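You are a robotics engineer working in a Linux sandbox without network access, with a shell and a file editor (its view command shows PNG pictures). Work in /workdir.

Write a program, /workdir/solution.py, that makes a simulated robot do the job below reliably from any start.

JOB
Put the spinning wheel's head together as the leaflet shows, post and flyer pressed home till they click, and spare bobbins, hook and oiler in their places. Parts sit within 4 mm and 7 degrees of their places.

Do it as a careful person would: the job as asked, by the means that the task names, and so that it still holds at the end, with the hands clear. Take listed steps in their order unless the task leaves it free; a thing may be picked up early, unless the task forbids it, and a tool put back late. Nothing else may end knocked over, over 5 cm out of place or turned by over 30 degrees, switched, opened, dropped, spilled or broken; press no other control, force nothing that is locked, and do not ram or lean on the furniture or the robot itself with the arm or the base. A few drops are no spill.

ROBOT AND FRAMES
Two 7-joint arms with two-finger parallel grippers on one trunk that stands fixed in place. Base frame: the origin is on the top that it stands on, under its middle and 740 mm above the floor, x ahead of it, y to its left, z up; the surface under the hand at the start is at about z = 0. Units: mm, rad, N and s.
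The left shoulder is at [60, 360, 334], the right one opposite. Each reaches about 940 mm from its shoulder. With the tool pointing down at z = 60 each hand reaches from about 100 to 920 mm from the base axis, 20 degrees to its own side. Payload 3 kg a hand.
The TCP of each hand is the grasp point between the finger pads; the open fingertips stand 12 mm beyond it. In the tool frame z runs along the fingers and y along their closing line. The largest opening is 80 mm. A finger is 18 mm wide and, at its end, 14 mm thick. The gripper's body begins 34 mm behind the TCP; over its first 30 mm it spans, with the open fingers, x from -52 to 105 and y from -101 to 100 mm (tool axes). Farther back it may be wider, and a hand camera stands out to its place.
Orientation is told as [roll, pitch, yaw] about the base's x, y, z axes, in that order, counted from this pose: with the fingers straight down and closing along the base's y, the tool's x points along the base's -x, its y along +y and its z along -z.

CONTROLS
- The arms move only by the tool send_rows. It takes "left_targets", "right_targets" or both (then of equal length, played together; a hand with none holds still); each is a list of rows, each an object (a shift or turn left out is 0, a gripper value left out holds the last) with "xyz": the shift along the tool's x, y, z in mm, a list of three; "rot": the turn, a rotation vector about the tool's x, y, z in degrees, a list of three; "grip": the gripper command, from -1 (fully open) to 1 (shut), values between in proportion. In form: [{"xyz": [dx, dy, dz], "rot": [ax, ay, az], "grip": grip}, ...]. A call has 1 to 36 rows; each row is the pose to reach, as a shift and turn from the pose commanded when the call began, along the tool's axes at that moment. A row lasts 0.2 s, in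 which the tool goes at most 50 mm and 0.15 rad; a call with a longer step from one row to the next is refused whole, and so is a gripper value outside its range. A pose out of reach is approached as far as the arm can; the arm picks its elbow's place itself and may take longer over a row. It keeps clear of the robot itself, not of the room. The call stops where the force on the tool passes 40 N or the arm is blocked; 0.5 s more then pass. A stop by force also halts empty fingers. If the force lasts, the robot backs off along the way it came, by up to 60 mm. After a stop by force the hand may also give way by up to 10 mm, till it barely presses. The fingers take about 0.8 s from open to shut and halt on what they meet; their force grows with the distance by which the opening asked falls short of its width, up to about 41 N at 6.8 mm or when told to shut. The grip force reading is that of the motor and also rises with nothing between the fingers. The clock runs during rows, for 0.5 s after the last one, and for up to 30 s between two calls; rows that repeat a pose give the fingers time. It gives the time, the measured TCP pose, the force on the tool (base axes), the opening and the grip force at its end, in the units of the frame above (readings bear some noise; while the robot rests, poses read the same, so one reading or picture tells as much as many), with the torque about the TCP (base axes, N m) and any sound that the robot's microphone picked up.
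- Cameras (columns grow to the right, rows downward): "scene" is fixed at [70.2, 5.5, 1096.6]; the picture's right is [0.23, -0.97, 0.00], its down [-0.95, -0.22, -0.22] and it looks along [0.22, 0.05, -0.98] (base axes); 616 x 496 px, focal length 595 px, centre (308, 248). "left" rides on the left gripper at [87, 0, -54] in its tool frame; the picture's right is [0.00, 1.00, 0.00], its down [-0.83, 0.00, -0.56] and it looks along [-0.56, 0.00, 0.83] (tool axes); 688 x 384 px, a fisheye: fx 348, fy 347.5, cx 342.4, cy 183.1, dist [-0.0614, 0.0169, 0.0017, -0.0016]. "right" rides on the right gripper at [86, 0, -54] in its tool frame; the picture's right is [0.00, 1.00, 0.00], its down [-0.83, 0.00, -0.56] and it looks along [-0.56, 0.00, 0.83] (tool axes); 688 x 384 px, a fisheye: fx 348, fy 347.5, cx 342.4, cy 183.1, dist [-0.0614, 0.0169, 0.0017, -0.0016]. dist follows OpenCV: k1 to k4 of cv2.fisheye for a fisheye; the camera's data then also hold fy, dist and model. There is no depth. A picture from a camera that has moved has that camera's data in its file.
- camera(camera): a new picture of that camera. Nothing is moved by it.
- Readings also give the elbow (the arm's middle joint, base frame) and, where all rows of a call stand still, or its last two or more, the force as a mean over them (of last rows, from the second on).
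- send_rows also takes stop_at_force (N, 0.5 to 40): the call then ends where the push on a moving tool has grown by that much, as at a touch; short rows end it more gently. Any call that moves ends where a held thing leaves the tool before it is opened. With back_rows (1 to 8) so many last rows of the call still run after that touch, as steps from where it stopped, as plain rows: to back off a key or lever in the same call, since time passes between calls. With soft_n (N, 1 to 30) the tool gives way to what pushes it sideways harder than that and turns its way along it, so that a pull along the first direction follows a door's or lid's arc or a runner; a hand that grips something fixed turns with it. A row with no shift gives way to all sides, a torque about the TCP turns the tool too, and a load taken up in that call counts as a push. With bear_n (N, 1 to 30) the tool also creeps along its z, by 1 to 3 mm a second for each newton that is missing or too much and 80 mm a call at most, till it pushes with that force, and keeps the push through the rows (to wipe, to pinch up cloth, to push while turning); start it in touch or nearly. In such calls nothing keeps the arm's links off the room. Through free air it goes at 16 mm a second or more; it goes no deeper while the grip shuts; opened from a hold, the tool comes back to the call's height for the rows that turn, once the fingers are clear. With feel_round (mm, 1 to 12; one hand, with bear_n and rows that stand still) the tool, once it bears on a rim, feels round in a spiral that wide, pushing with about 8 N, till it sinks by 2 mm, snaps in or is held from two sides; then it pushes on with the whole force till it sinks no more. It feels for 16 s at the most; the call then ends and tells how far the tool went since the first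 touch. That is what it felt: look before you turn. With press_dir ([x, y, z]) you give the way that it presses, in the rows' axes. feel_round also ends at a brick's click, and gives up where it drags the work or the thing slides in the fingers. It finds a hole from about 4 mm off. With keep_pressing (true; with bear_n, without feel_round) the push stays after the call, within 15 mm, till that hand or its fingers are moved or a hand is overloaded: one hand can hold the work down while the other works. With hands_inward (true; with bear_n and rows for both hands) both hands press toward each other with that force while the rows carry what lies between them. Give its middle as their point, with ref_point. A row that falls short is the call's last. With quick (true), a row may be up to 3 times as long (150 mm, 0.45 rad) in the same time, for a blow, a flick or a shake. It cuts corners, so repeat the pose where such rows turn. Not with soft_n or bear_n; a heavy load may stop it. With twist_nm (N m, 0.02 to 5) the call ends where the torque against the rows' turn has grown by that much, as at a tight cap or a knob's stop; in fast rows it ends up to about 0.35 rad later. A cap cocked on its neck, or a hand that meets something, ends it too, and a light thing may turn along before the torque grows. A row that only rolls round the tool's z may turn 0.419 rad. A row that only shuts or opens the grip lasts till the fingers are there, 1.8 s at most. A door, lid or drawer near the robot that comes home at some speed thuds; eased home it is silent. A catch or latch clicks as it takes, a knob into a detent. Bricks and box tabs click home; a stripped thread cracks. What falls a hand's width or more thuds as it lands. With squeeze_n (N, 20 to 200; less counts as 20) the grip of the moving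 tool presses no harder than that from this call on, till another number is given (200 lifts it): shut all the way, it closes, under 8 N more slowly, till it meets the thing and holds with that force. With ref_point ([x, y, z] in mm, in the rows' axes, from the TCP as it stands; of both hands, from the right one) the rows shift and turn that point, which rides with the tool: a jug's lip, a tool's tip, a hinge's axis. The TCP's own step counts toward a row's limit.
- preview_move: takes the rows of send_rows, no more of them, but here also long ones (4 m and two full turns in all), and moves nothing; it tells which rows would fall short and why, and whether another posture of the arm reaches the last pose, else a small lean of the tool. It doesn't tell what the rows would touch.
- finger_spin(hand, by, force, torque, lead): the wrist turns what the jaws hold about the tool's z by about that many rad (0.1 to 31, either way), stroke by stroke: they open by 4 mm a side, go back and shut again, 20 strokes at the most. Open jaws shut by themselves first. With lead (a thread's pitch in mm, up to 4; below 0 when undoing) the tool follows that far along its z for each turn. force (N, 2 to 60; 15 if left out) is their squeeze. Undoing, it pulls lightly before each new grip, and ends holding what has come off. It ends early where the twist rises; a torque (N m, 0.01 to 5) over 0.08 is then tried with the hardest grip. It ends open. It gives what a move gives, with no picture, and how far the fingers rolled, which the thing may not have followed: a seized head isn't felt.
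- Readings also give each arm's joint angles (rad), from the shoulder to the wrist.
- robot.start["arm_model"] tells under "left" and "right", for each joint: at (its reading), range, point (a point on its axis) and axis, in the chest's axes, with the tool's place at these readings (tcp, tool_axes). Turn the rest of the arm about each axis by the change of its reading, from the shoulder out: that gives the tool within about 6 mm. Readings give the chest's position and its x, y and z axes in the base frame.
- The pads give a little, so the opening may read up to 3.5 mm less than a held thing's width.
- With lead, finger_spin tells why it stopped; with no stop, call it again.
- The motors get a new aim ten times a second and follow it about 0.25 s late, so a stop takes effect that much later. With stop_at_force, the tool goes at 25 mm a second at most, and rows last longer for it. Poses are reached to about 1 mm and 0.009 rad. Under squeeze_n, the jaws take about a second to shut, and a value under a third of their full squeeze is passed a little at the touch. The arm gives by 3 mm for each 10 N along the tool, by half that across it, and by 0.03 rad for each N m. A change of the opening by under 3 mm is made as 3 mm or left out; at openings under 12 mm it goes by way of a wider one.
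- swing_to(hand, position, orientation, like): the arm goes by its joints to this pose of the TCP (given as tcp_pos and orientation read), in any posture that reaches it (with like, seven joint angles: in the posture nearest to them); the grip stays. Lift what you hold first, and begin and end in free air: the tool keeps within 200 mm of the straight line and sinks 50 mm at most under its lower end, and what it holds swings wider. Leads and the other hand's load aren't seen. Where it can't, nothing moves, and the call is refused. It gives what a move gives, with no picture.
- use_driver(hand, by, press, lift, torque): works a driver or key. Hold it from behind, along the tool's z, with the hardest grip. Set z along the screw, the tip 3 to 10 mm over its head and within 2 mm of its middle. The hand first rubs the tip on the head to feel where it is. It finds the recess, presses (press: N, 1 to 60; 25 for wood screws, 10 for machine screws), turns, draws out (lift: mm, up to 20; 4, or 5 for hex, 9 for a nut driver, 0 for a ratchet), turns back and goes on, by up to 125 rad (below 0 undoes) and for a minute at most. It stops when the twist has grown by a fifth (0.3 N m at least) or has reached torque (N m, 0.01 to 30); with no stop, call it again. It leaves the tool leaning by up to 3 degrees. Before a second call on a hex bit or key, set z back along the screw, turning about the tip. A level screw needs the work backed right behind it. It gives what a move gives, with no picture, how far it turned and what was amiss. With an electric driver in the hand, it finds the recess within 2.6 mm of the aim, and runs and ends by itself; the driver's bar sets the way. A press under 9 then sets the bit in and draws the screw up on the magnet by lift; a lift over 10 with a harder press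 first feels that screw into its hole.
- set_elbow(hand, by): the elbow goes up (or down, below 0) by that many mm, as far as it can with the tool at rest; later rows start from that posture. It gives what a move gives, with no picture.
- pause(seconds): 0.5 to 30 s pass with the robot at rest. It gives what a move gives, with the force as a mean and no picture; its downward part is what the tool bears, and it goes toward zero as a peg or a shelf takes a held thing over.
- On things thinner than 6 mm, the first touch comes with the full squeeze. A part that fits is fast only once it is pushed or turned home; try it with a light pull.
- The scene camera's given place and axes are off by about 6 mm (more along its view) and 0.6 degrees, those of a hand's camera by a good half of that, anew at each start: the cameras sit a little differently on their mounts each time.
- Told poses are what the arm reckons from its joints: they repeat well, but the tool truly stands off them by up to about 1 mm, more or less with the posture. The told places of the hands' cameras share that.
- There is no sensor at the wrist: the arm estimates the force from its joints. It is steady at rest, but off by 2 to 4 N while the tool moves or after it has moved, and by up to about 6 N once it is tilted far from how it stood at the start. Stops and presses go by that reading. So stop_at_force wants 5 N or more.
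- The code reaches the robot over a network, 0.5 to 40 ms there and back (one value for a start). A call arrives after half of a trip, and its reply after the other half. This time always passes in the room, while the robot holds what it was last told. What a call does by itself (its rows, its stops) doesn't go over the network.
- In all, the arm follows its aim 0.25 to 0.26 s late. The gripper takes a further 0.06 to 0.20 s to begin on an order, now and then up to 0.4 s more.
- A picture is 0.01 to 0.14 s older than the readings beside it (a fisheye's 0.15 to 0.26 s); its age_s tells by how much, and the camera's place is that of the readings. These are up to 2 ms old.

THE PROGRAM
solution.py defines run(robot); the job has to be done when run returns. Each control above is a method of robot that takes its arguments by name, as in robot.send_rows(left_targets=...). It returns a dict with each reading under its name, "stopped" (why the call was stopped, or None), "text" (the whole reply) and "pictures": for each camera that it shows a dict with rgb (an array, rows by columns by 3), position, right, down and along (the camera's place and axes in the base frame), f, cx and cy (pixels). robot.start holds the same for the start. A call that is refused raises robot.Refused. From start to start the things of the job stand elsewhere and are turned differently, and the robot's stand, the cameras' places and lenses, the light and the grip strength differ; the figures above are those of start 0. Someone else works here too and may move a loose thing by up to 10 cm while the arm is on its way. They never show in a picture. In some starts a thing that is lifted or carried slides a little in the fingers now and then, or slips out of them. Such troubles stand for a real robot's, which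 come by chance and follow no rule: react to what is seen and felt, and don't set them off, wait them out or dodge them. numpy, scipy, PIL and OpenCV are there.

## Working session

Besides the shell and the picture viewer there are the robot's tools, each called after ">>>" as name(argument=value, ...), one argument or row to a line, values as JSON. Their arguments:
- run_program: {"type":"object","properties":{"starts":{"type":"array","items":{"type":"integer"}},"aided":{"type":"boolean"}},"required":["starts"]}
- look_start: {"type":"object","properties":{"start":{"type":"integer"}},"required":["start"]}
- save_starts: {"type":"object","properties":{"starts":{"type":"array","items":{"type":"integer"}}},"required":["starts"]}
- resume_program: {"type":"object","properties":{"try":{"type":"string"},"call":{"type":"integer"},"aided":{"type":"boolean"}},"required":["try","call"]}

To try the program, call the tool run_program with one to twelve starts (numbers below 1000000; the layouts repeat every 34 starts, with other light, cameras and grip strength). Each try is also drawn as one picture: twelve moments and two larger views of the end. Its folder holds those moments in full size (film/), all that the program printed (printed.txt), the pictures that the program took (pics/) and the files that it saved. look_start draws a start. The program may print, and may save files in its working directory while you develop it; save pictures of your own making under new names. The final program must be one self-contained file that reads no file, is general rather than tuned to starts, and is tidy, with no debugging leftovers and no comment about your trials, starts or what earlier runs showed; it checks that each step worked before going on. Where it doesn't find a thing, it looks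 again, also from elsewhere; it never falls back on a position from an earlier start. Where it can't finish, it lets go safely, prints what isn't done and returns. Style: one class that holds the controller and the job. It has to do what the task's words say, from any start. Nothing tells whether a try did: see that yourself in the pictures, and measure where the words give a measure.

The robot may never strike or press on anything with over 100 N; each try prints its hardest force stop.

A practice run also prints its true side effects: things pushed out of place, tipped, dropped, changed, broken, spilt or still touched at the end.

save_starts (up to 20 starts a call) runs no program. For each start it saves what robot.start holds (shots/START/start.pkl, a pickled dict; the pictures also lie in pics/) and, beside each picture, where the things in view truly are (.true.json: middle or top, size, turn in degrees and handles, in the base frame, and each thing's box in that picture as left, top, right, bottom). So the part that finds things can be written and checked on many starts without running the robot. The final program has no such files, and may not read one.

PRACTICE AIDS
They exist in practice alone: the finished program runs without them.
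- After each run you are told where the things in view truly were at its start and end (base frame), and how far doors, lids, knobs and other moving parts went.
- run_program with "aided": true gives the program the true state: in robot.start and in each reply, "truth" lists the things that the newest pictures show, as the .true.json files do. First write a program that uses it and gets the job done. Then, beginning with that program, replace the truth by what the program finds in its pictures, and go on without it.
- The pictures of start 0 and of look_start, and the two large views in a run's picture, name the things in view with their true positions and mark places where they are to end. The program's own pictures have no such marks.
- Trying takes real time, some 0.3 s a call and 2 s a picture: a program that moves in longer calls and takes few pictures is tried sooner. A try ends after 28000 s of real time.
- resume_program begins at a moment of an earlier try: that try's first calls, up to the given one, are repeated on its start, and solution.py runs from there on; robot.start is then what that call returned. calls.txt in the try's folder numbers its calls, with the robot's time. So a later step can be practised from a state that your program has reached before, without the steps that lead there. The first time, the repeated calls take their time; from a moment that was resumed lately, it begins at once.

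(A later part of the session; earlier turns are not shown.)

```bash
cd /workdir/my; cat src/5_job.py src/6_see.py
```

```text
# ---------------------------------------------------------------- the job

MOUNT_SIGMA = np.array([3, 3, 3, 0.006, 0.006, 0.006])
TOOL_SIGMA = np.array([0.4, 0.4, 0.4, 0.0008, 0.0008, 0.0008])
TABLE = (0, 730), (-1000, 1200)
SWEEP = (('left', 700, 180), ('left', 350, 180), ('left', 100, 0), ('left', 520, 0),
         ('right', -420, 180), ('right', -60, 180), ('right', -250, 0))
SEEN, SURE = 0.3, 0.3
LEAD_IN = 28.0
FALLS = 0, 7, 14
PROBES = [[(0, 0)], [(0, 0)], 1.3 * ANY_ROLL[::4, :2, 0], 2.6 * ANY_ROLL[::2, :2, 0]]
RESTING = np.array([0.0, -0.5, -1.2, 2.05, -0.5, 1.4, -0.8])
TIGHTEST_ELBOW = 3.0

# A station is a path of tool poses, with the arm's posture at each of them.
Station = namedtuple('Station', 'arm path joints cost index')


class Setback(Exception):
    """A step did not work."""


class NoPlan(Setback):
    """A step could not be planned."""


class Job:
    def __init__(self, robot):
        self.robot = robot
        self.random = np.random.default_rng(0)
        self.mount = {camera: np.eye(4) for camera in HANDS + ('scene',)}
        self.table_tint = {}
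        self.at = {}
        self.on = {}
        self.clicked = False
        self.setbacks = 0
        self.lost_at = np.array([350.0, 0, 0])
        self.keep_out = []
        self.top = TABLE
        self.first_base = None
        self.arms = {}
        for hand in HANDS:
            model = robot.start['arm_model'][hand]
            low, high = np.array(model['range']).T
            high[3] = min(high[3], TIGHTEST_ELBOW)
            self.arms[hand] = SimpleNamespace(
                hand=hand, sign=JOINT_SIGN[hand], low=low, high=high, shoulder=np.add(model['point'][0], robot.start['chest position']),
                aim=None, load=None, hold=None, grip=None, way_out=[], watching=False)
        self.note(robot.start)

    # ------------------------------------------------------------ the controls

    def note(self, reply):
        """Take over the readings of a reply."""
        self.reply = reply
        self.clicked |= any(sound in str(reply.get('heard')) for sound in ('snap', 'click'))
        for hand, arm in self.arms.items():
            arm.tool = shift(*reply[hand + '_tcp_pos'])
            arm.tool[:3, :3] = Rotation.from_euler('xyz', reply[hand + '_orientation']).as_matrix() @ POINTING_DOWN
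            arm.joints = np.array(reply[hand + '_joint angles'])
            arm.width = reply[hand + '_gripper_width']
            arm.force = np.array(reply.get(hand + '_mean force', reply[hand + '_wrist_force']))
            if arm.aim is None:
                arm.aim = arm.tool
        for arm in self.arms.values():
            dropped = f'({arm.hand} hand): the held thing left' in str(reply.get('stopped'))
            if arm.load and (dropped or arm.width < max(arm.hold.width - 6, 0.4 * arm.hold.width)):
                name, arm.load, self.lost_at = arm.load, None, spot(arm.tool)
                for each in self.arms.values():
                    each.aim = each.tool
                raise Setback(f'the {name} slipped out of the fingers')

    def other(self, arm):
        return self.arms[HANDS[arm.hand == 'left']]

    def send(self, arm, poses, step=30.0, **options):
        """Run the tool along straight lines through the poses; tell why it stopped early, if it did."""
        poses = subdivide([arm.aim] + list(poses), step, 7.0)
        for i in range(0, len(poses), 35):
            changes = [untwist(inverse(arm.aim) @ T) for T in poses[i:i + 35]]
            rows = [{'xyz': c[:3].tolist(), 'rot': np.degrees(c[3:]).tolist()} for c in changes + changes[-1:]]
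            self.note(self.robot.send_rows(**{arm.hand + '_targets': rows}, **options))
            arm.aim = poses[i:i + 35][-1]
            if self.reply['stopped'] or np.linalg.norm(spot(arm.aim) - spot(arm.tool)) > 16:
                arm.aim = arm.tool
                return self.reply['stopped'] or 'fell short'
        return None

    def jaws(self, arm, width, **options):
        self.note(self.robot.send_rows(**{arm.hand + '_targets': [{'grip': 1 - width / 40}] * 2}, **options))

    def swing(self, arm, joints, halvings=2):
        """Go to a posture by the joints; a refused swing is tried in halves."""
        tool = link_poses(arm, joints)[0, 6]
        try:
            self.note(self.robot.swing_to(
                hand=arm.hand, position=spot(tool).tolist(), like=joints.tolist(),
                orientation=Rotation.from_matrix(tool[:3, :3] @ POINTING_DOWN).as_euler('xyz').tolist()))
        except self.robot.Refused:
            if not halvings:
                raise
            self.swing(arm, (arm.joints + joints) / 2, halvings - 1)
            self.swing(arm, joints, halvings - 1)
        arm.aim = arm.tool
        if self.reply['stopped'] or np.linalg.norm(spot(tool) - spot(arm.tool)) > 8:
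            raise Setback(f'the {arm.hand} arm was stopped on its way')

    # ------------------------------------------------------------ keeping clear

    def obstacles(self, without=(), more=(), room=ROOM):
        things = [(T, MODELS[name].solids) for name, T in self.at.items() if name not in without]
        return pack([(np.eye(4), room + self.keep_out), *things, *more])

    def tool_balls(self, width, load=None, grip=None):
        """Balls in the tool's frame that cover the hand and what it holds."""
        balls = [HAND_BALLS, finger_balls(width)]
        if load:
            held = fill(MODELS[load].solids, 9)
            balls.append(np.c_[carry(grip, held[:, :3]), held[:, 3]])
        return np.vstack(balls)

    def hull(self, arm, links, extra=np.zeros((0, 4))):
        """Coarse balls of a whole arm with its hand: centres for each posture, and radii."""
        hand = np.vstack([HAND_HULL, extra])
        return np.concatenate([arm_balls(arm.hand, links), carry(links[:, 6], hand[:, :3])], 1), np.r_[ARM_BALLS[:, 4], hand[:, 3]]

    def arm_gaps(self, arm, links, solids, partner=None, extra=np.zeros((0, 4))):
        """Least gap of an arm's links to the things, to itself and to the other arm in the postures `partner`."""
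        centres, radii = self.hull(arm, links, extra)
        link = np.r_[ARM_LINK, np.full(len(radii) - len(ARM_LINK), 7)]
        moving, upper, lower = (link > 1) & (link < 7), link < 3, link > 4
        gaps = np.minimum(clearance(solids, centres[:, moving], radii[moving]),
                          ball_gaps(centres[:, upper], radii[upper], centres[:, lower], radii[lower]) - 8)
        hand = np.vstack([HAND_BALLS[::2], finger_balls(30)[::7]])
        gaps = np.minimum(gaps, clearance(TRUNK, carry(links[:, 6], hand[:, :3]), hand[:, 3], 62) - 22)
        gaps = np.minimum(gaps, clearance(TRUNK, centres[:, moving & lower], radii[moving & lower], 52) - 12)
        forearm = (link == 4) & (np.r_[ARM_BALLS[:, 3], np.zeros(len(radii) - len(ARM_LINK))] < -100)
        gaps = np.minimum(gaps, 15 + ball_gaps(centres[:, forearm], radii[forearm], centres[:, link == 7], radii[link == 7]))
        if partner is not None:
            for others in self.hull(self.other(arm), link_poses(self.other(arm), partner))[0]:
                gaps = np.minimum(gaps, ball_gaps(centres, radii, others[None], radii[:len(others)]) - 27)
        return gaps

    def screen(self, arm, paths, costs, balls, solids, margin):
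        """The costs of tool paths (n, k, 4, 4): endless where the hand would touch something or cannot reach."""
        costs = np.array(costs, float)
        for k in reversed(range(paths.shape[1])):
            live = np.flatnonzero(np.isfinite(costs))
            gap = clearance(solids, carry(paths[live, k], balls[:, :3]), balls[:, 3], margin + 10)
            costs[live] += np.where(gap > margin, 3 / paths.shape[1] * (1 - (gap - margin) / 10) ** 2, np.inf)
        for k in {0, paths.shape[1] - 1}:
            live = np.flatnonzero(np.isfinite(costs))
            q, room = postures(arm, paths[live, k], 36)
            costs[live] += 0.15 * np.where(room > 0.04, strain(arm, q), np.inf).min(1)
        return costs

    def stations(self, arm, paths, costs, balls, solids, margin=2.0, partner=RESTING):
        """The clear and reachable ones among tool paths, the best first; after setbacks the order is shaken up."""
        costs = self.screen(arm, paths, costs, balls, solids, margin) + 0.7 * self.setbacks * self.random.random(len(paths))
        live, middle, rated = np.flatnonzero(np.isfinite(costs)), (2 * paths.shape[1]) // 3, []
        q, room = postures(arm, paths[live, middle])
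        awkward = np.where(room > 0.06, strain(arm, q), np.inf)
        for _ in range(4 if len(paths) > 100 else 8):
            rows = np.flatnonzero(np.isfinite(awkward).any(1))
            if not len(rows):
                break
            index = np.argmin(awkward[rows], 1)
            trial = q[rows, index]
            gap = self.arm_gaps(arm, link_poses(arm, trial), solids, partner)
            rating = (costs[live[rows]] + awkward[rows, index] + 2 * (1 - gap / 40) ** 2
                      + 0.2 * apart(trial, arm.joints))
            rated += [(rating[i], live[rows[i]], trial[i]) for i in np.flatnonzero(gap > 7)]
            awkward[rows] = np.where(np.abs(q[rows] - trial[:, None]).max(-1) < 0.3, np.inf, awkward[rows])
        done = []
        for cost, i, trial in sorted(rated, key=lambda r: r[0])[:30]:
            if all(i != k or (len(paths) < 8 and apart(trial, q) > 0.35) for k, q in done):
                joints = self.run_through(arm, paths[i], middle, trial, solids, partner)
                if joints is not None:
                    done.append((i, trial))
                    yield Station(arm, paths[i], joints, cost, i)

    def run_through(self, arm, path, middle, joints, solids, partner):
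        """The postures in which an arm runs clear along a path, by way of the given one at its middle pose; or None."""
        for q in (relax(arm, joints), joints):
            legs = {middle: q[None]}
            for k in (*range(middle + 1, len(path)), *range(middle - 1, -1, -1)):
                last = k + np.sign(middle - k)
                legs[k] = follow(arm, legs[last][-1], subdivide(path[[last, k]], 25))
                if legs[k] is None:
                    break
            else:
                if self.at_ease(arm, np.vstack(list(legs.values())), solids, partner):
                    return np.array([legs[k][-1] for k in range(len(path))])
        return None

    def at_ease(self, arm, way, solids, partner):
        """Whether postures keep off the joints' limits, off those in which the arm locks, and off the things."""
        links = link_poses(arm, way)
        return (np.minimum(way - arm.low, arm.high - way).min() > 0.04 and np.linalg.svd(jacobian(arm, links))[1].min() > 30
                and self.arm_gaps(arm, links, solids, partner).min() > 5)

    def passage(self, arm, ends, care):
        """A function that tells how far the way between two postures is clear; it asks for less room near a route's ends."""
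        other, balls = self.other(arm), self.tool_balls(arm.width, arm.load, arm.grip)
        solids = self.obstacles(more=[(other.tool @ other.grip, MODELS[other.load].solids)] if other.load else [])
        extra = balls[len(HAND_BALLS) + len(finger_balls(0)):][::6] + (0, 0, 0, 8)

        def measure(joints):
            links = link_poses(arm, joints)
            centres = carry(links[:, 6], balls[:, :3])
            return np.c_[clearance(solids, centres, balls[:, 3]), self.arm_gaps(arm, links, solids, other.joints, extra),
                         (centres[..., 2] - balls[:, 3]).min(1)], spot(links[:, 6])

        end_gaps, end_tips = measure(ends)

        def advance(a, b):
            marks = carry(link_poses(arm, np.linspace(a, b, 7))[:, 6], [(0, 0, -250), (110, 100, 0), (-110, -100, 0)])
            line = np.linspace(a, b, int(np.linalg.norm(np.diff(marks, axis=0), axis=-1).sum(0).max() / 16) + 3)
            for i in range(1, len(line), 12):
                gaps, tips = measure(line[i:i + 12])
                away = np.linalg.norm(tips[:, None] - end_tips, axis=-1)[..., None]
                needed = (end_gaps - (2, 2, 10) + care * away * (0.15, 0.05, 0.25)).min(1)
                clear = (gaps > np.minimum(needed, (12, 6, 20) + care * np.array((16, 12, 110)))).all(1)
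                if not clear.all():
                    return line[i + np.argmin(clear) - 1]
            return b

        return advance

    def route(self, arm, goal):
        """Postures that lead clear of everything toward the goal, and whether they get there; a tree of them is grown from either end."""
        ends = np.array([arm.joints, goal])
        trees = [[[end]] for end in ends]
        for trial in range(400):
            if trial % 100 == 0:
                advance = self.passage(arm, ends, 1 - trial / 350)
                if advance(arm.joints, goal) is goal:
                    return [goal], True
            side = trial % 2 if trial < 40 else int(self.random.random() * sum(map(len, trees)) < len(trees[0]))
            if trial < 8 or self.random.random() < 0.6:
                chain = trees[side][0 if trial < 8 else self.random.integers(len(trees[side]))]
                tool, stray = link_poses(arm, chain[-1])[0, 6], min(trial // 2 / 6, 1) * self.random.normal(0, (50, 50, 50, 0.2, 0.2, 0.3))
                way = follow(arm, chain[-1], subdivide([tool, shift(z=150 if trial < 8 else 60) @ tool @ twist(stray)], 80, 20))
                target = chain[-1] if way is None else way[-1] + self.random.normal(0, 0.04 * (trial > 8), 7)
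            else:
                target = self.random.dirichlet((1, 1, 0.4)) @ [*ends, RESTING] + self.random.normal(0, 0.2 + trial / 500, 7)
                target[1] -= 0.3
                chain = min(trees[side], key=lambda chain: apart(chain[-1], target) + 0.2 * len(chain))
            target = np.clip(target, arm.low + 0.06, arm.high - 0.06)
            node = advance(chain[-1], target)
            if apart(node, chain[-1]) > 0.06:
                chain = chain + [node if node is target else 0.8 * node + 0.2 * chain[-1]]
                trees[side].append(chain)
                for other in sorted(trees[1 - side], key=lambda other: apart(other[-1], node) - self.random.random())[:2]:
                    if advance(chain[-1], other[-1]) is other[-1]:
                        return shortened((chain + other[::-1])[::1 - 2 * side], advance), True
        return shortened(min(trees[0], key=lambda chain: apart(chain[-1], goal)), advance), False

    def travel(self, arm, way):
        """Swing through postures, in pieces that each keep the tool near a straight line."""
        for goal in way:
            start, arm.watching = arm.joints, False
            for count in range(1, 9):
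                tips = spot(link_poses(arm, np.linspace(start, goal, 4 * count + 1))[:, 6])
                pieces = np.array([tips[4 * i:4 * i + 5] for i in range(count)])
                chords = np.linspace(pieces[:, 0], pieces[:, 4], 5, axis=1)
                sinks = pieces[:, [0, 4], 2].min(1) - pieces[..., 2].min(1)
                if np.linalg.norm(pieces - chords, axis=-1).max() < 110 and sinks.max() < 30:
                    break
            for joints in np.linspace(start, goal, count + 1)[1:]:
                self.swing(arm, joints)

    def park(self, arm):
        """Take an arm as near to its resting posture as it can get; tell whether it got there."""
        way, arrives = self.route(arm, RESTING) if np.abs(arm.joints - RESTING).max() > 0.25 else ([], True)
        self.travel(arm, way)
        return arrives

    def make_room(self, arm):
        """Park an arm; where the other one bars its way, the two give way in turn."""
        for _ in range(3):
            if self.park(arm):
                return
            self.park(self.other(arm))

    def go(self, station, beside=False):
        """Bring an arm to the start of a station; the other arm makes room unless it works beside it."""
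        arm, other = station.arm, self.other(station.arm)
        if not beside:
            way = np.vstack([np.linspace(arm.joints, station.joints[0], 8), station.joints])
            if ball_gaps(*self.hull(arm, link_poses(arm, way)), *self.hull(other, link_poses(other, other.joints))).min() < 90:
                self.make_room(other)
        way, arrives = self.route(arm, station.joints[0])
        if not arrives and not beside and np.abs(other.joints - RESTING).max() > 0.25:
            self.make_room(other)
            way, arrives = self.route(arm, station.joints[0])
        try:
            self.travel(arm, way if arrives else [])
        except self.robot.Refused:
            return False
        return arrives

    def reach(self, stations, beside=False, width=None):
        """Go to the first of the stations that there is a way to, with the jaws at a width."""
        for station in islice(stations, 4):
            if width is not None and abs(station.arm.width - width) > 3:
                self.jaws(station.arm, width)
            if self.go(station, beside):
                return station
        raise NoPlan('there is no clear way there')
    # ------------------------------------------------------------ seeing

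    def snap(self, camera):
        """Take a picture, and keep with it how the hands stood."""
        view = read_picture(self.robot.camera(camera=camera)['pictures'][camera])
        view.camera, view.tint = camera, tints(view.rgb)
        if camera not in self.table_tint:
            self.table_tint[camera] = table_tint(view.rgb)
        if camera in HANDS:
            self.arms[camera].tool = view.told @ inverse(CAMERA_MOUNT)
        view.tools = {hand: arm.tool for hand, arm in self.arms.items()}
        view.holds = {hand: (arm.width, arm.load, arm.grip) for hand, arm in self.arms.items()}
        view.links = {hand: link_poses(arm, arm.joints) for hand, arm in self.arms.items()}
        return view

    def bodies(self, view, without=()):
        """The solids that may hide something in a view, in lists with their poses."""
        placed = [(np.eye(4), ROOM[2:])] + [(T, MODELS[name].solids) for name, T in self.at.items() if name not in without]
        for hand, (width, load, grip) in view.holds.items():
            if 'fingers' not in without:
                placed.append((view.tools[hand], HAND_BODY + finger_solids(width + 1)))
            if load and load not in without:
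                placed.append((view.tools[hand] @ grip, MODELS[load].solids))
            if hand != view.camera:
                placed.append((view.tools[hand], CAMERA_BODY))
                placed += [(shift(*c), [rod(-r, r, r, 'robot')]) for c, r in zip(arm_balls(hand, view.links[hand])[0], ARM_BALLS[:, 4])]
        return placed

    def viewpoints(self, arms, points, distance, without=(), unlike=(), facing=None, partner=RESTING, beside=None):
        """Stations from which a hand's camera sees the points, from another side than the views `unlike`."""
        middle = points.mean(0)
        sides = [Z] + [spot(turn(Z, a + e) @ turn(Y, e), Z) for e in (20, 38, 56, 72) for a in range(0, 360, 30)]
        eyes = np.array([frame(middle + d * side, -side, X + 0.01 * Y) @ turn(Z, roll) @ turn(X, -3)
                         for d in (distance, 1.3 * distance) for side in sides for roll in range(0, 360, 45)])
        tools = eyes @ inverse(CAMERA_MOUNT)
        lean = angle(tools[:, :3, 2], -Z)
        eyes, tools, lean = eyes[lean < 62], tools[lean < 62], lean[lean < 62]
        sight = spot(eyes) - middle
        costs = (lean / 60) ** 2 + 3 * (np.linalg.norm(sight, axis=1) / distance - 1)
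        costs += (angle(sight, Z) / 49 if facing is None else angle(sight, facing) / 30) ** 2
        for view in unlike:
            costs += 3 * np.maximum(1 - angle(sight, spot(view.told) - middle) / 45, 0)
            costs += 1.5 * np.maximum(1 - angle(tools[:, :3, 0], view.tools['left' if view.camera == 'scene' else view.camera][:3, 0]) / 100, 0)
        seen = carry(inverse(eyes), points)
        across, down = (np.degrees(np.arctan2(seen[..., i], seen[..., 2])) for i in (0, 1))
        costs += 8 * np.mean((np.abs(across) > 48) | (down < -26) | (down > 15), 1)
        covers = self.obstacles(without, [(beside.tool, HAND_BODY + CAMERA_BODY + finger_solids(beside.width))] if beside else [])
        places, index = np.unique(spot(eyes).round(), axis=0, return_inverse=True)
        costs += 8 * np.array([hidden(covers, eye, points, 6).mean() for eye in places])[index.ravel()]
        return merge(*(self.stations(arm, tools[:, None], costs, self.tool_balls(arm.width, arm.load, arm.grip),
                                     self.obstacles(), 25, partner) for arm in arms), key=lambda station: station.cost)

    def eye(self, view):
        return view.told @ self.mount[view.camera]

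    def traced(self, view, eye, model, T, blockers, spacing=1.5):
        """The visible outline of a model at a pose: points in the camera's axes, pixels, normals, runs, weights."""
        to_camera = inverse(eye) @ T
        origin = spot(inverse(to_camera))
        middle = np.mean([s.pose[:3, 3] for s in model.solids], 0)
        line = outline(model, origin, spacing * np.linalg.norm(origin - middle) / view.focal[0])
        seen = carry(to_camera, line.points)
        pixels, normals = drawn(view, seen, line.outward @ to_camera[:3, :3].T, line.along @ to_camera[:3, :3].T)
        keep = in_picture(view, pixels) & (seen[:, 2] > 10)
        cores = [s._replace(half=s.half - 0.3 * s.fillet) for s in model.solids]
        keep[keep] = ~hidden(pack([(np.eye(4), cores)]), origin, line.points[keep], 2.5)
        keep[keep] = ~hidden(blockers, eye[:3, 3], carry(T, line.points[keep]), 2.5)
        return SimpleNamespace(points=line.points[keep], seen=seen[keep], pixels=pixels[keep], normals=normals[keep],
                               outward=line.outward[keep], along=line.along[keep], run=line.run[keep], weight=line.weight[keep])

    def fit(self, items, views, reaches=(5, 3, 2, 1.5), calibrate=False):
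        """Move the items until their outlines lie on the edges in the views, and tell in each how well they do."""
        cameras = sorted({view.camera for view in views}) if calibrate else []
        holders = [item.hand for item in items if item.hand]
        sigma = [item.sigma for item in items] + [MOUNT_SIGMA] * len(cameras)
        sigma += [TOOL_SIGMA * (len(views) > 1 and view.camera not in holders) * (1 + len(holders)) for view in views]
        sigma = np.maximum(np.concatenate(sigma), 1e-6)
        state = np.zeros(len(sigma))
        state[6 * len(items):6 * (len(items) + len(cameras))] = np.ravel([untwist(self.mount[c]) for c in cameras])
        starts = [item.pose for item in items]
        for reach in reaches:
            rows, misses, weights, owners = [], [], [], []
            self.dbg = []  #DBG
            for v, view in enumerate(views):
                wobble = 6 * (len(items) + len(cameras) + v)
                for i, item in enumerate(items):
                    rides = item.hand == view.camera
                    eye = self.eye(view) @ (np.eye(4) if rides else twist(state[wobble:wobble + 6]))
                    holder = view.tools[item.hand] if item.hand else np.eye(4)
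                    line = self.traced(view, eye, item.model, holder @ item.pose, pack(self.bodies(view, item.names)))
                    if len(line.run) < 8:
                        continue
                    miss, clear = nearest_edges(view, line.pixels, line.normals, line.run, reach)
                    slope = np.stack([np.sum((project(view, line.seen + 0.1 * a) - line.pixels) * line.normals, 1)
                                      for a in (X, Y, Z)], 1) / 0.1
                    J = np.zeros((len(miss), len(state)))
                    to_axes = inverse(holder @ item.axes) @ eye
                    push = slope @ to_axes[:3, :3].T
                    J[:, 6 * i:6 * i + 6] = np.c_[push, np.cross(carry(to_axes, line.seen), push)]
                    by_camera = -np.c_[slope, np.cross(line.seen, slope)]
                    if not rides:
                        J[:, wobble:wobble + 6] = by_camera
                    if calibrate:
                        k = 6 * (len(items) + cameras.index(view.camera))
                        J[:, k:k + 6] = by_camera
                    rows.append(J)
                    misses.append(miss)
                    nearness = 1 if item.focus is None else 2 / (1 + np.sum((line.points - item.focus) ** 2, 1) / 30 ** 2)
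                    weights.append(np.c_[line.weight * nearness, clear])
                    owners.append(np.full((len(miss), 2), (i, v)))
                    self.dbg.append((v, i, line, miss, clear, slope))  #DBG
            if not rows:
                for item in items:
                    item.support = item.count = item.evidence = 0
                return
            J, miss, weight, owner = (np.concatenate(a) for a in (rows, misses, weights, owners))
            change = np.zeros(len(state))
            for scale in (0.8 * reach, 0.5 * reach, 0.35 * reach, 0.3 * reach):
                w = 0.25 * weight.prod(1) / (1 + ((miss - J @ change) / scale) ** 2) ** 2
                normal = (J.T * w) @ J + np.diag(sigma ** -2)
                change = np.linalg.solve(normal, (J.T * w) @ miss - state / sigma ** 2)
            state += change
            for i, item in enumerate(items):
                item.pose = item.axes @ twist(state[6 * i:6 * i + 6]) @ inverse(item.axes) @ starts[i]
            for c, camera in enumerate(cameras):
                self.mount[camera] = twist(state[6 * (len(items) + c):][:6])
        on_edge = weight.prod(1) * (np.abs(miss - J @ change) < 1.0)
        for i, item in enumerate(items):
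            mine = owner[:, 0] == i
            hits, counts = (np.bincount(owner[mine, 1], values[mine], len(views)) for values in (on_edge, weight[:, 0]))
            item.count, item.support, item.evidence = counts.sum(), hits.sum() / max(counts.sum(), 1), np.mean((hits + 15) / (counts + 30))
```

```bash
cd /workdir/my; cat src/6_tfind.py src/7_handle.py
```

```text
    # ------------------------------------------------------------ finding

    def group(self, name):
        return [name] + [part for part, (carrier, _) in self.on.items() if carrier == name]

    def model_of(self, name, parts=None):
        """The model of a thing with all that it carries, or with some of those parts."""
        parts = self.group(name)[1:] if parts is None else parts
        return combined([(np.eye(4), MODELS[name])] + [(self.on[part][1], MODELS[part]) for part in parts])

    def move(self, name, pose):
        """Note a new pose of a thing, and with it those of the parts that it carries."""
        self.at[name] = pose
        self.at.update({part: pose @ self.on[part][1] for part in self.group(name)[1:]})

    def forget(self, name):
        for thing in self.group(name):
            self.at.pop(thing, None)

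    def points_of(self, name):
        return carry(self.at[name], fill(MODELS[name].solids, 30)[:, :3])

    def overhead(self, views, masks, grid, stuff, z):
        """For each view a map of how much the spots at a height look like a stuff, and one of how well it shows them."""
        maps = []
        for view, mask in zip(views, masks):
            points = (spot(inverse(self.eye(view)), (0, 0, z)) + grid @ self.eye(view)[:2, :3]).astype(np.float32)
            pixels = project(view, points)
            tint = sample(np.dstack([view.tint - self.table_tint[view.camera], mask.astype(np.float32)]), pixels)
            weight = in_picture(view, pixels) * (1 - tint[..., 2]) * view.focal[0] ** 2 / np.sum(points ** 2, -1)
            maps.append((likeness(tint[..., :2], stuff), np.minimum(weight, 2)))
        return np.float32(maps).swapaxes(0, 1)

    def matches(self, name, views, area, level, without):
        """Where in an area the colours in the views best match a thing that rests at a level: scores, rests and poses."""
        model = self.model_of(name)
        size = np.ptp(fill(model.solids, 9)[:, :3], axis=0).max() + 18
        cell = float(np.clip(size / 30, 3, 8))
        grid, found = chart(area, cell), []
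        if not grid.size:
            return found
        masks = [silhouettes(view, self.eye(view), self.bodies(view, without) + [(np.eye(4), self.keep_out)]) for view in views]
        for tilt, roll in RESTS[name]:
            rest = resting(model, tilt, roll)
            layers = template(model, rest, cell)
            maps = [self.overhead(views, masks, grid, stuff, level + z) for stuff, z, _, _ in layers]
            maps = [np.sum(like * weight, 0) / (weight.sum(0) + 0.08) for like, weight in maps]
            is_round = tilt % 180 == 0 and all(s.round for s in model.solids)
            for yaw in (0,) if is_round else range(0, 360, 6 if size > 200 else 12):
                score = 0
                for (_, _, points, weights), like in zip(layers, maps):
                    cells = np.rint(points @ turn(Z, yaw)[:2, :2].T / cell).astype(int)
                    span = np.abs(cells).max()
                    kernel = np.zeros((2 * span + 1,) * 2, np.float32)
                    np.add.at(kernel, tuple((cells + span).T), weights)
                    score = score + cv2.filter2D(like, -1, kernel, borderType=cv2.BORDER_CONSTANT)
                peaks = np.argwhere((score == cv2.dilate(score, np.ones((9, 9)))) & (score > 0.1))
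                found += [(score[i, k], (tilt, roll, level), shift(*grid[i, k], level) @ turn(Z, yaw) @ rest) for i, k in peaks]
        return found

    def guesses(self, name, views, area):
        """Likely poses of a thing, each with its score and with whether it is raised: a part may lie on the base or a board."""
        group, model = self.group(name), self.model_of(name)
        inner = fill(model.solids, 9)[:, :3]
        size = np.ptp(inner, axis=0).max() + 18
        tops = [top for top in TOPS if top in self.at and name in PARTS]
        found = self.matches(name, views, area, 0, group)
        for top in tops:
            near = np.array([np.clip(span, *limits) for span, limits in zip(around(self.points_of(top), size / 2), area)])
            found += [match for share in (0.5, 1) for match in self.matches(name, views, near, share * TOPS[top], group + tops)]
        ground = pack([(self.at[top], MODELS[top].solids) for top in tops])
        known, kept = self.obstacles(group if name in PARTS else self.at), []
        for score, rest, T in sorted(found, key=lambda match: -match[0])[:900]:
            rivals = [np.linalg.norm(carry(T, inner) - points, axis=1).max() for _, other, points, _ in kept if other == rest]
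            if len(rivals) < (3 if rest[2] else 4) and min(rivals, default=size) > 0.45 * size:
                pose = settled(model, T, ground) if rest[2] else T
                rise = spot(pose, middle_of(model))[2] - spot(T, middle_of(model))[2]
                if -0.8 * rest[2] <= rise < 14 and distances(known, carry(pose, inner)).min() > -3:
                    kept.append((score, rest, carry(T, inner), pose))
        return [(score, pose, rest[2] > 0) for score, rest, _, pose in kept if score > 0.5 * kept[0][0]]

    def find(self, name, views, area=None, expected=()):
        """The poses in which some views may show a thing with what it carries, as matched items, the best first."""
        model, items = self.model_of(name), []
        guesses = self.guesses(name, views, area or self.top)
        guesses += [(1.3 * guesses[0][0] if guesses else 0.4, pose, raised) for pose, raised in expected]
        for score, T, raised in guesses:
            middle = spot(T, middle_of(model))
            item = sought(self.group(name), model, T, (8, 8, 2 * raised, 3 * raised, 3 * raised, 8), shift(*middle))
            shown = self.showing(middle, views)
            blur = 6 * shown[-1].focal[0] / np.linalg.norm(spot(shown[-1].told) - middle) * (1 if name in PARTS else 2)
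            self.fit([item], shown, np.geomspace(max(blur, 3), 1.8, 5))
            item.rating = np.sqrt(score) * item.support * item.count / (item.count + 25) * (1 - 0.1 * raised)
            item.raised = raised
            items.append(item)
        return sorted((item for item in items if item.rating > 0.12), key=lambda item: -item.rating)

    def glimpse(self, name, views):
        """Note the best match for a thing, if there is a fair one."""
        for item in self.find(name, views)[:1]:
            if item.rating > 0.15:
                self.move(name, item.pose)
        return name in self.at

    def showing(self, point, views):
        """The three views that show a point largest."""
        def size(view):
            seen = spot(inverse(self.eye(view)), point)
            return in_picture(view, project(view, seen), 10) * view.focal[0] / np.linalg.norm(seen)
        return sorted(views, key=size)[-3:]

    def calibrate(self, views):
        """Match the large things and the cameras' places on their mounts together."""
        names = [*TOPS, 'red bobbin', 'green bobbin']
        items = [sought([name], MODELS[name], self.at[name], (15, 15, 0, 0, 0, 3), shift(*spot(self.at[name]))) for name in names]
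        self.fit(items, views, (12, 8, 5, 3, 2, 1.5), calibrate=True)
        for name, item in zip(TOPS, items):
            self.move(name, item.pose)

    def map_table(self, views):
        """Find how far the table reaches, and fence off the leaflets and whatever else is not of this job."""
        cell, self.keep_out = 10, []
        grid = chart(TABLE, cell)
        masks = [silhouettes(view, self.eye(view), self.bodies(view)) for view in views]
        like, weight = self.overhead(views, masks, grid, 'table', 0)
        bare = np.max(like * (weight > 0.05), 0) > 0.5
        sides = grid[0, ndimage.binary_opening(bare, np.ones((5, 3))).any(0), 1]
        self.top = TABLE[0], (sides.min(), sides.max() + cell)
        other = ~bare & (weight.max(0) > 0.1) & (grid[..., 1] > sides.min()) & (grid[..., 1] < sides.max() - 30)
        paper = np.max(self.overhead(views, masks, grid, 'paper', 0)[0] * (weight > 0.05), 0) > 0.5
        sheets, count = ndimage.label(ndimage.binary_opening(ndimage.binary_closing(other & paper, np.ones((3, 3))), np.ones((3, 3))))
        for label in range(1, count + 1):
            sheet = sheets == label
            columns = np.flatnonzero(sheet.any(0))
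            x, y = grid[np.argmax(sheet[:, columns], 0), columns].T
            if len(columns) > 15 and np.median(x) > 350:
                slope, offset = theilslopes(x, y)[:2]
                ends = np.array([(offset + slope * v - cell, v, 0) for v in y[np.abs(x - offset - slope * y) < 2 * cell][[0, -1]]])
                self.keep_out += easel(frame(ends.mean(0), Z, (1, -slope, 0)), np.linalg.norm(ends[1] - ends[0]) + 3 * cell)
        things = self.obstacles(room=ROOM[2:])
        other &= distances(things, np.c_[grid.reshape(-1, 2), np.full(other.size, 10)]).min(1).reshape(other.shape) > 15
        blobs, _ = ndimage.label(ndimage.uniform_filter((other & (grid[..., 0] > 100)).astype(float), 8) > 0.72)
        for label in np.flatnonzero(np.bincount(blobs.ravel()) > 30)[1:]:
            middle, (length, width), yaw = cv2.minAreaRect(grid[blobs == label])
            self.keep_out.append(slab(length + 70, width + 70, 105, 'other', at=shift(*middle) @ turn(Z, yaw)))
        self.dbg_map = bare, other, paper  #DBG

    def sweep(self, second=False):
        """Views from high above all along the table; a second sweep takes them from other places."""
        views = []
        for hand, y, roll in SWEEP:
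            arm = self.arms[hand]
            options = [(ahead, up, more) for ahead in (0, 40, 80) for up in (0, 50) for more in (0, 20, -20)]
            tools = np.array([frame((330 + ahead + 50 * second, y + 120 * second, 470 + up), -Z, Y) @ turn(Z, roll + more)
                              for ahead, up, more in options]) @ inverse(CAMERA_MOUNT)
            costs = np.abs(options) @ (1 / 40, 1 / 50, 1 / 10)
            with suppress(Setback):
                if not arm.load:
                    self.reach(self.stations(arm, tools[:, None], costs, self.tool_balls(arm.width), self.obstacles(), 20))
                    views.append(self.snap(hand))
        return views + [self.snap('scene')]

    def look(self, points, distance, unlike=(), arms=None, without=()):
        """A view of some points from a free hand."""
        arms = arms or [arm for arm in self.arms.values() if not arm.load]
        return self.snap(self.reach(self.viewpoints(arms, points, distance, without, unlike)).arm.hand)

    def survey(self):
        """Find all things, and learn how the cameras sit."""
        self.on = {part: (board, T) for board, seats in SEATS.items() for part, T in seats.items()}
        self.keep_out = [box((0, 800), (-2000, 2000), (0, 170), 'other'), box((470, 800), (-2000, 2000), (0, 280), 'other')]
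        views, unknown = [], self.keep_out
        for second in (False, True):
            self.keep_out = unknown
            views += self.sweep(second)
            self.keep_out = []
            if all([name in self.at or self.glimpse(name, views) for name in TOPS]):
                break
        else:
            raise Setback('the base or a board is not to be seen')
        self.calibrate(views)
        self.map_table(views)
        loose = [name for name in PARTS if name not in self.on]
        for name in loose:
            self.glimpse(name, views)
        for hand, board in (('right', 'bobbin board'), ('left', 'spindle board')):
            close = []
            for name in ('base', board, 'base'):
                with suppress(Setback):
                    close.append(self.look(self.points_of(name), 250, close, [self.arms[hand]], self.group(name)))
            views += close
        self.calibrate(views)
        self.map_table(views)
        for name in loose:
            self.locate(name, views)

    def inspect(self, name, item, views):
        """Look at a match from close by, from up to three sides; give the best match there, and add the views to the others."""
        close = []
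        for count in range(3):
            self.move(name, item.pose)
            points = self.points_of(name)
            with suppress(Setback):
                close.append(self.look(points, 200 if name in PARTS else 300, close, without=self.group(name)))
            self.forget(name)
            if close:
                item = next(iter(self.find(name, close, around(points, 30), [(item.pose, item.raised)])), None)
            if not item or (item.rating > SURE and count >= item.raised) or (count and item.rating < 0.6 * SURE):
                break
        views += close
        return item

    def locate(self, name, views=()):
        """Find a thing and make sure of it from close by, going on to further views until it is found."""
        expected = [(self.at[name], name in PARTS)] if name in self.at and not views else []
        last = spot(self.at[name]) if name in self.at else self.lost_at
        if name in PARTS and not views and np.linalg.norm(last - spot(self.at['base'], mouth(name))) < 170:
            expected += [(self.place_of(name) @ short_of(name, mm), True) for mm in range(0, PARTS[name].entry if name in ON_AXLE else 1, 10)]
        self.on.pop(name, None)
        self.forget(name)
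        views, tried, best = list(views), [], None
        for attempt in range(5):
            if attempt > 2:
                views += self.sweep(attempt > 3)
            elif attempt or not views:
                with suppress(Setback):
                    views.append(self.look(last * (1, 1, 0) + (110 + 50 * attempt) * np.array([X, Y, -X, -Y]), 330 + 50 * attempt, views[-2:]))
            for item in self.find(name, views, None, expected)[:2] if views else ():
                middle = spot(item.pose, middle_of(item.model))
                if all(np.linalg.norm(middle - other) > 25 for other in tried) and (item.rating > 0.2 or attempt > 1):
                    tried.append(middle)
                    item = self.inspect(name, item, views)
                    if item and (not best or item.rating > best.rating):
                        best = item
                    if best and best.rating > SURE:
                        break
            if best and best.rating > SURE - 0.025 * attempt:
                return self.move(name, best.pose)
        if name in TOPS:
            self.move(name, expected[0][0])
        raise Setback(f'the {name} is not to be found')
    # ------------------------------------------------------------ planning

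    def place_of(self, name):
        return self.at['base'] @ PLACES[name]

    def tilt_costs(self, tools):
        tilt = angle(tools[:, :3, 2], -Z)
        return np.where(tilt < 100, (tilt / 70) ** 2, np.inf)

    def pick_paths(self, name, hold, poses):
        """For each pose of a part the tool's paths to it and their costs; the fourth pose of a path grips it."""
        turns = PARTS[name].turns
        turns = np.vstack([turns, FLIP @ turns]) if name in REVERSIBLE else turns
        tools = (poses[:, None] @ turns @ (hold.pose if hold.askew is None else hold.askew)).reshape(-1, 4, 4)
        return np.stack([tools @ shift(z=-back) for back in (55, 35, 15, 0)] + [shift(z=45) @ tools], 1), self.tilt_costs(tools)

    def pick_stations(self, arm, name, hold):
        return self.stations(arm, *self.pick_paths(name, hold, self.at[name][None]), self.tool_balls(opening(hold)), self.obstacles(), 0.3)

    def place_stations(self, arm, name, hold):
        """Stations from which a part can be put in its place; at the fifth pose of their paths it is let go."""
        places = self.place_of(name) @ PARTS[name].turns
        tools = [places @ short_of(name, mm) @ hold.pose for mm in np.linspace(PARTS[name].entry + LEAD_IN, hold.early, 5)]
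        paths = np.stack(tools + [tools[-1] @ shift(z=-away) for away in (20, 50)], 1)
        return self.stations(arm, paths, self.tilt_costs(paths[:, 0]), self.tool_balls(hold.width + 8), self.obstacles([name]), 0.3)

    def push_stations(self, arm, face, way, without, partner=RESTING):
        """Stations from which shut fingertips push the middle of a face `way` mm along its z."""
        tips = np.vstack([ANY_ROLL @ turn(Y, side * tilt) @ shift(9 * side, 0, -12) for tilt in (10, 30, 50, 70, 85) for side in (1, -1)])
        paths = np.stack([shift(z=45) @ face @ shift(z=-20) @ tips] + [face @ shift(z=z) @ tips for z in np.linspace(-20, way, 4)], 1)
        return self.stations(arm, paths, 0.3 * self.tilt_costs(paths[:, 0]), self.tool_balls(0), self.obstacles(without), 3, partner)

    def whorl_stations(self, arm, partner=RESTING):
        """Stations from which a hand pushes the spindle home and keeps it there."""
        out = max(-spot(inverse(self.place_of('spindle')) @ self.at['spindle'])[2], 0)
        return self.push_stations(arm, self.place_of('spindle') @ shift(z=-WHORL - out), out, ['spindle'], partner)

    def backings(self, station):
        """Stations from which the other hand backs the spindle while a part is threaded on from this one."""
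        return self.whorl_stations(self.other(station.arm), station.joints[[0, 4, 6]])

    def placings(self, name, grasps):
        """For grasps (cost, arm, hold), the ways to put a part in its place, the best first."""
        def crossing(arm):
            return 3 * max(-self.at['base'][1, 0] * np.sign(arm.shoulder[1]), 0) if name in THREADED else 0

        way_in = np.array([self.place_of(name) @ short_of(name, mm) for mm in np.linspace(0, PARTS[name].entry + LEAD_IN, 8)])
        balls = fill(MODELS[name].solids, 9)
        if clearance(self.obstacles([name, *self.group('base')]), carry(way_in, balls[:, :3]), balls[:, 3]).min() < 1:
            return
        found = [(cost + station.cost + crossing(arm), hold, station) for cost, arm, hold in grasps if hold.early is not None
                 for station in islice(self.place_stations(arm, name, hold), 6 if name in THREADED else 3)]
        unbacked = []
        for _, hold, station in sorted(found, key=lambda way: way[0])[:48]:
            if name not in THREADED or next(self.backings(station), None):
                yield hold, station
            elif name != 'flyer':
                unbacked.append((hold, station))
        yield from unbacked

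    def grasps(self, name):
        """The hands and holds that can take a part, each with its cost."""
        picks = [(next(self.pick_stations(arm, name, hold), None), hold) for arm in self.arms.values() for hold in PARTS[name].holds]
        return [(pick.cost + hold.cost, pick.arm, hold) for pick, hold in picks if pick]

    def fitting_grasps(self, name):
        """The hands and holds with which a part can be put in its place, wherever it lies now."""
        for hold in PARTS[name].holds:
            for arm in self.arms.values():
                for _, station in islice(self.placings(name, [(0, arm, hold)]), 1):
                    yield hold.cost + station.cost, arm, hold

    def free_poses(self, name, fall):
        """Some poses with room about them in which to let a part go, on the bare table, the base or a board; without a fall, steady ones."""
        others = self.obstacles([name], room=ROOM[1:])
        grid = chart(((120, 640), (max(self.top[1][0] + 100, -600), min(self.top[1][1] - 100, 650))), 20).reshape(-1, 2)
        grid = np.c_[grid, np.zeros(len(grid))]
        grid = grid[distances(others, grid + 15 * Z).min(1) > 45]
        spots = list(grid[self.random.permutation(len(grid))[:60]])
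        spots += [spot(self.at[carrier], point) for carrier, points in CLEARINGS.items() if carrier in self.at for point in 3 * points]
        poses, balls = [], fill(MODELS[name].solids)
        for tilt, roll in sorted({*RESTS[name], (0, 0)}) if fall == FALLS[-1] else RESTS[name]:
            if fall or tilt in STEADY.get(name, (tilt,)):
                rest = resting(MODELS[name], tilt, roll)
                poses += [shift(*point) @ turn(Z, self.random.uniform(0, 360)) @ rest for point in spots]
        poses = np.array(poses)
        return shift(z=fall) @ poses[clearance(others, carry(shift(z=14) @ poses, balls[:, :3]), balls[:, 3]) > 12]

    def detour(self, name, grasps, wanted, fall, clear_of=None):
        """A grasp and a resting pose by way of which a part can be taken anew with one of the wanted grasps."""
        if not grasps:
            raise NoPlan(f'no hand can take the {name}')
        poses, solids, before = self.free_poses(name, fall), self.obstacles([name]), self.at.get(name)
        if clear_of is not None:
            poses = poses[np.linalg.norm(spot(poses) - clear_of, axis=1) > 200]
        grasps = [(cost, arm, hold._replace(askew=None), hold) for cost, arm, hold in sorted(grasps, key=lambda grasp: grasp[0])[:12]]

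        def costs(cost, arm, hold, *_):
            paths, tilts = self.pick_paths(name, hold, poses)
            return cost + self.screen(arm, paths[:, [0, 3]], tilts, self.tool_balls(opening(hold)), solids, 0.3).reshape(len(poses), -1).min(1)

        def best(options, table, i):
            for k in np.argsort(table[:, i])[:3]:
                if np.isfinite(table[k, i]) and next(self.pick_stations(options[k][1], name, options[k][2]), None):
                    return options[k]

        put, get = (np.array([costs(*grasp) for grasp in options]).reshape(-1, len(poses)) for options in (grasps, wanted))
        total = put.min(0) + (get.min(0) if wanted else 0) - 0.3 * np.log1p(np.isfinite(get).sum(0))
        try:
            for i in np.argsort(total)[:min(np.isfinite(total).sum(), 30)]:
                self.at[name] = poses[i]
                grasp = best(grasps, put, i)
                if grasp and (not wanted or best(wanted, get, i)):
                    return grasp[1], grasp[3], poses[i]
        finally:
            self.forget(name)
            if before is not None:
                self.at[name] = before
        raise NoPlan(f'there is nowhere to set the {name} down')

    def better_base(self, name, grasps):
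        """A pose near by to which the base can slide, and in which a part can be put in its place."""
        def awkward(T):
            return max(np.linalg.norm(spot(T) - spot(self.first_base)).round(), 40), -distances(TRUNK, spot(T @ PLACES[name])[None]).min()

        now, balls = self.at['base'], fill(MODELS['base'].solids, 9)
        others = self.obstacles(self.group('base'), room=ROOM[1:])
        snug = min(clearance(others, carry(now[None], balls[:, :3]), balls[:, 3])[0] - 1, 6)
        poses = [shift(*way) @ self.first_base @ turn(Z, yaw) for far in (20, 40, 65, 90) for yaw in (0, 11, -11, 22, -22)
                 for way in far * ANY_ROLL[::3, :3, 0]]
        try:
            for T in sorted(poses, key=awkward):
                slide = np.array([between(now, T, share) for share in (0.25, 0.5, 0.75, 1)])
                if clearance(others, carry(slide, balls[:, :3]), balls[:, 3]).min() > snug:
                    self.move('base', T)
                    if any(self.placings(name, grasps) if grasps else self.fitting_grasps(name)):
                        return T
        finally:
            self.move('base', now)
        raise NoPlan(f'no hand can bring the {name} to its place')

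    def blockers(self, name):
        """The loose parts close to a part, each with the grasps that the part would allow without it."""
        for other in PARTS:
            if other in self.at and other != name and other not in self.group('base'):
                if np.linalg.norm(spot(self.at[other]) - spot(self.at[name])) < 170:
                    pose = self.at.pop(other)
                    grasps = self.grasps(name)
                    self.at[other] = pose
                    yield other, grasps
```

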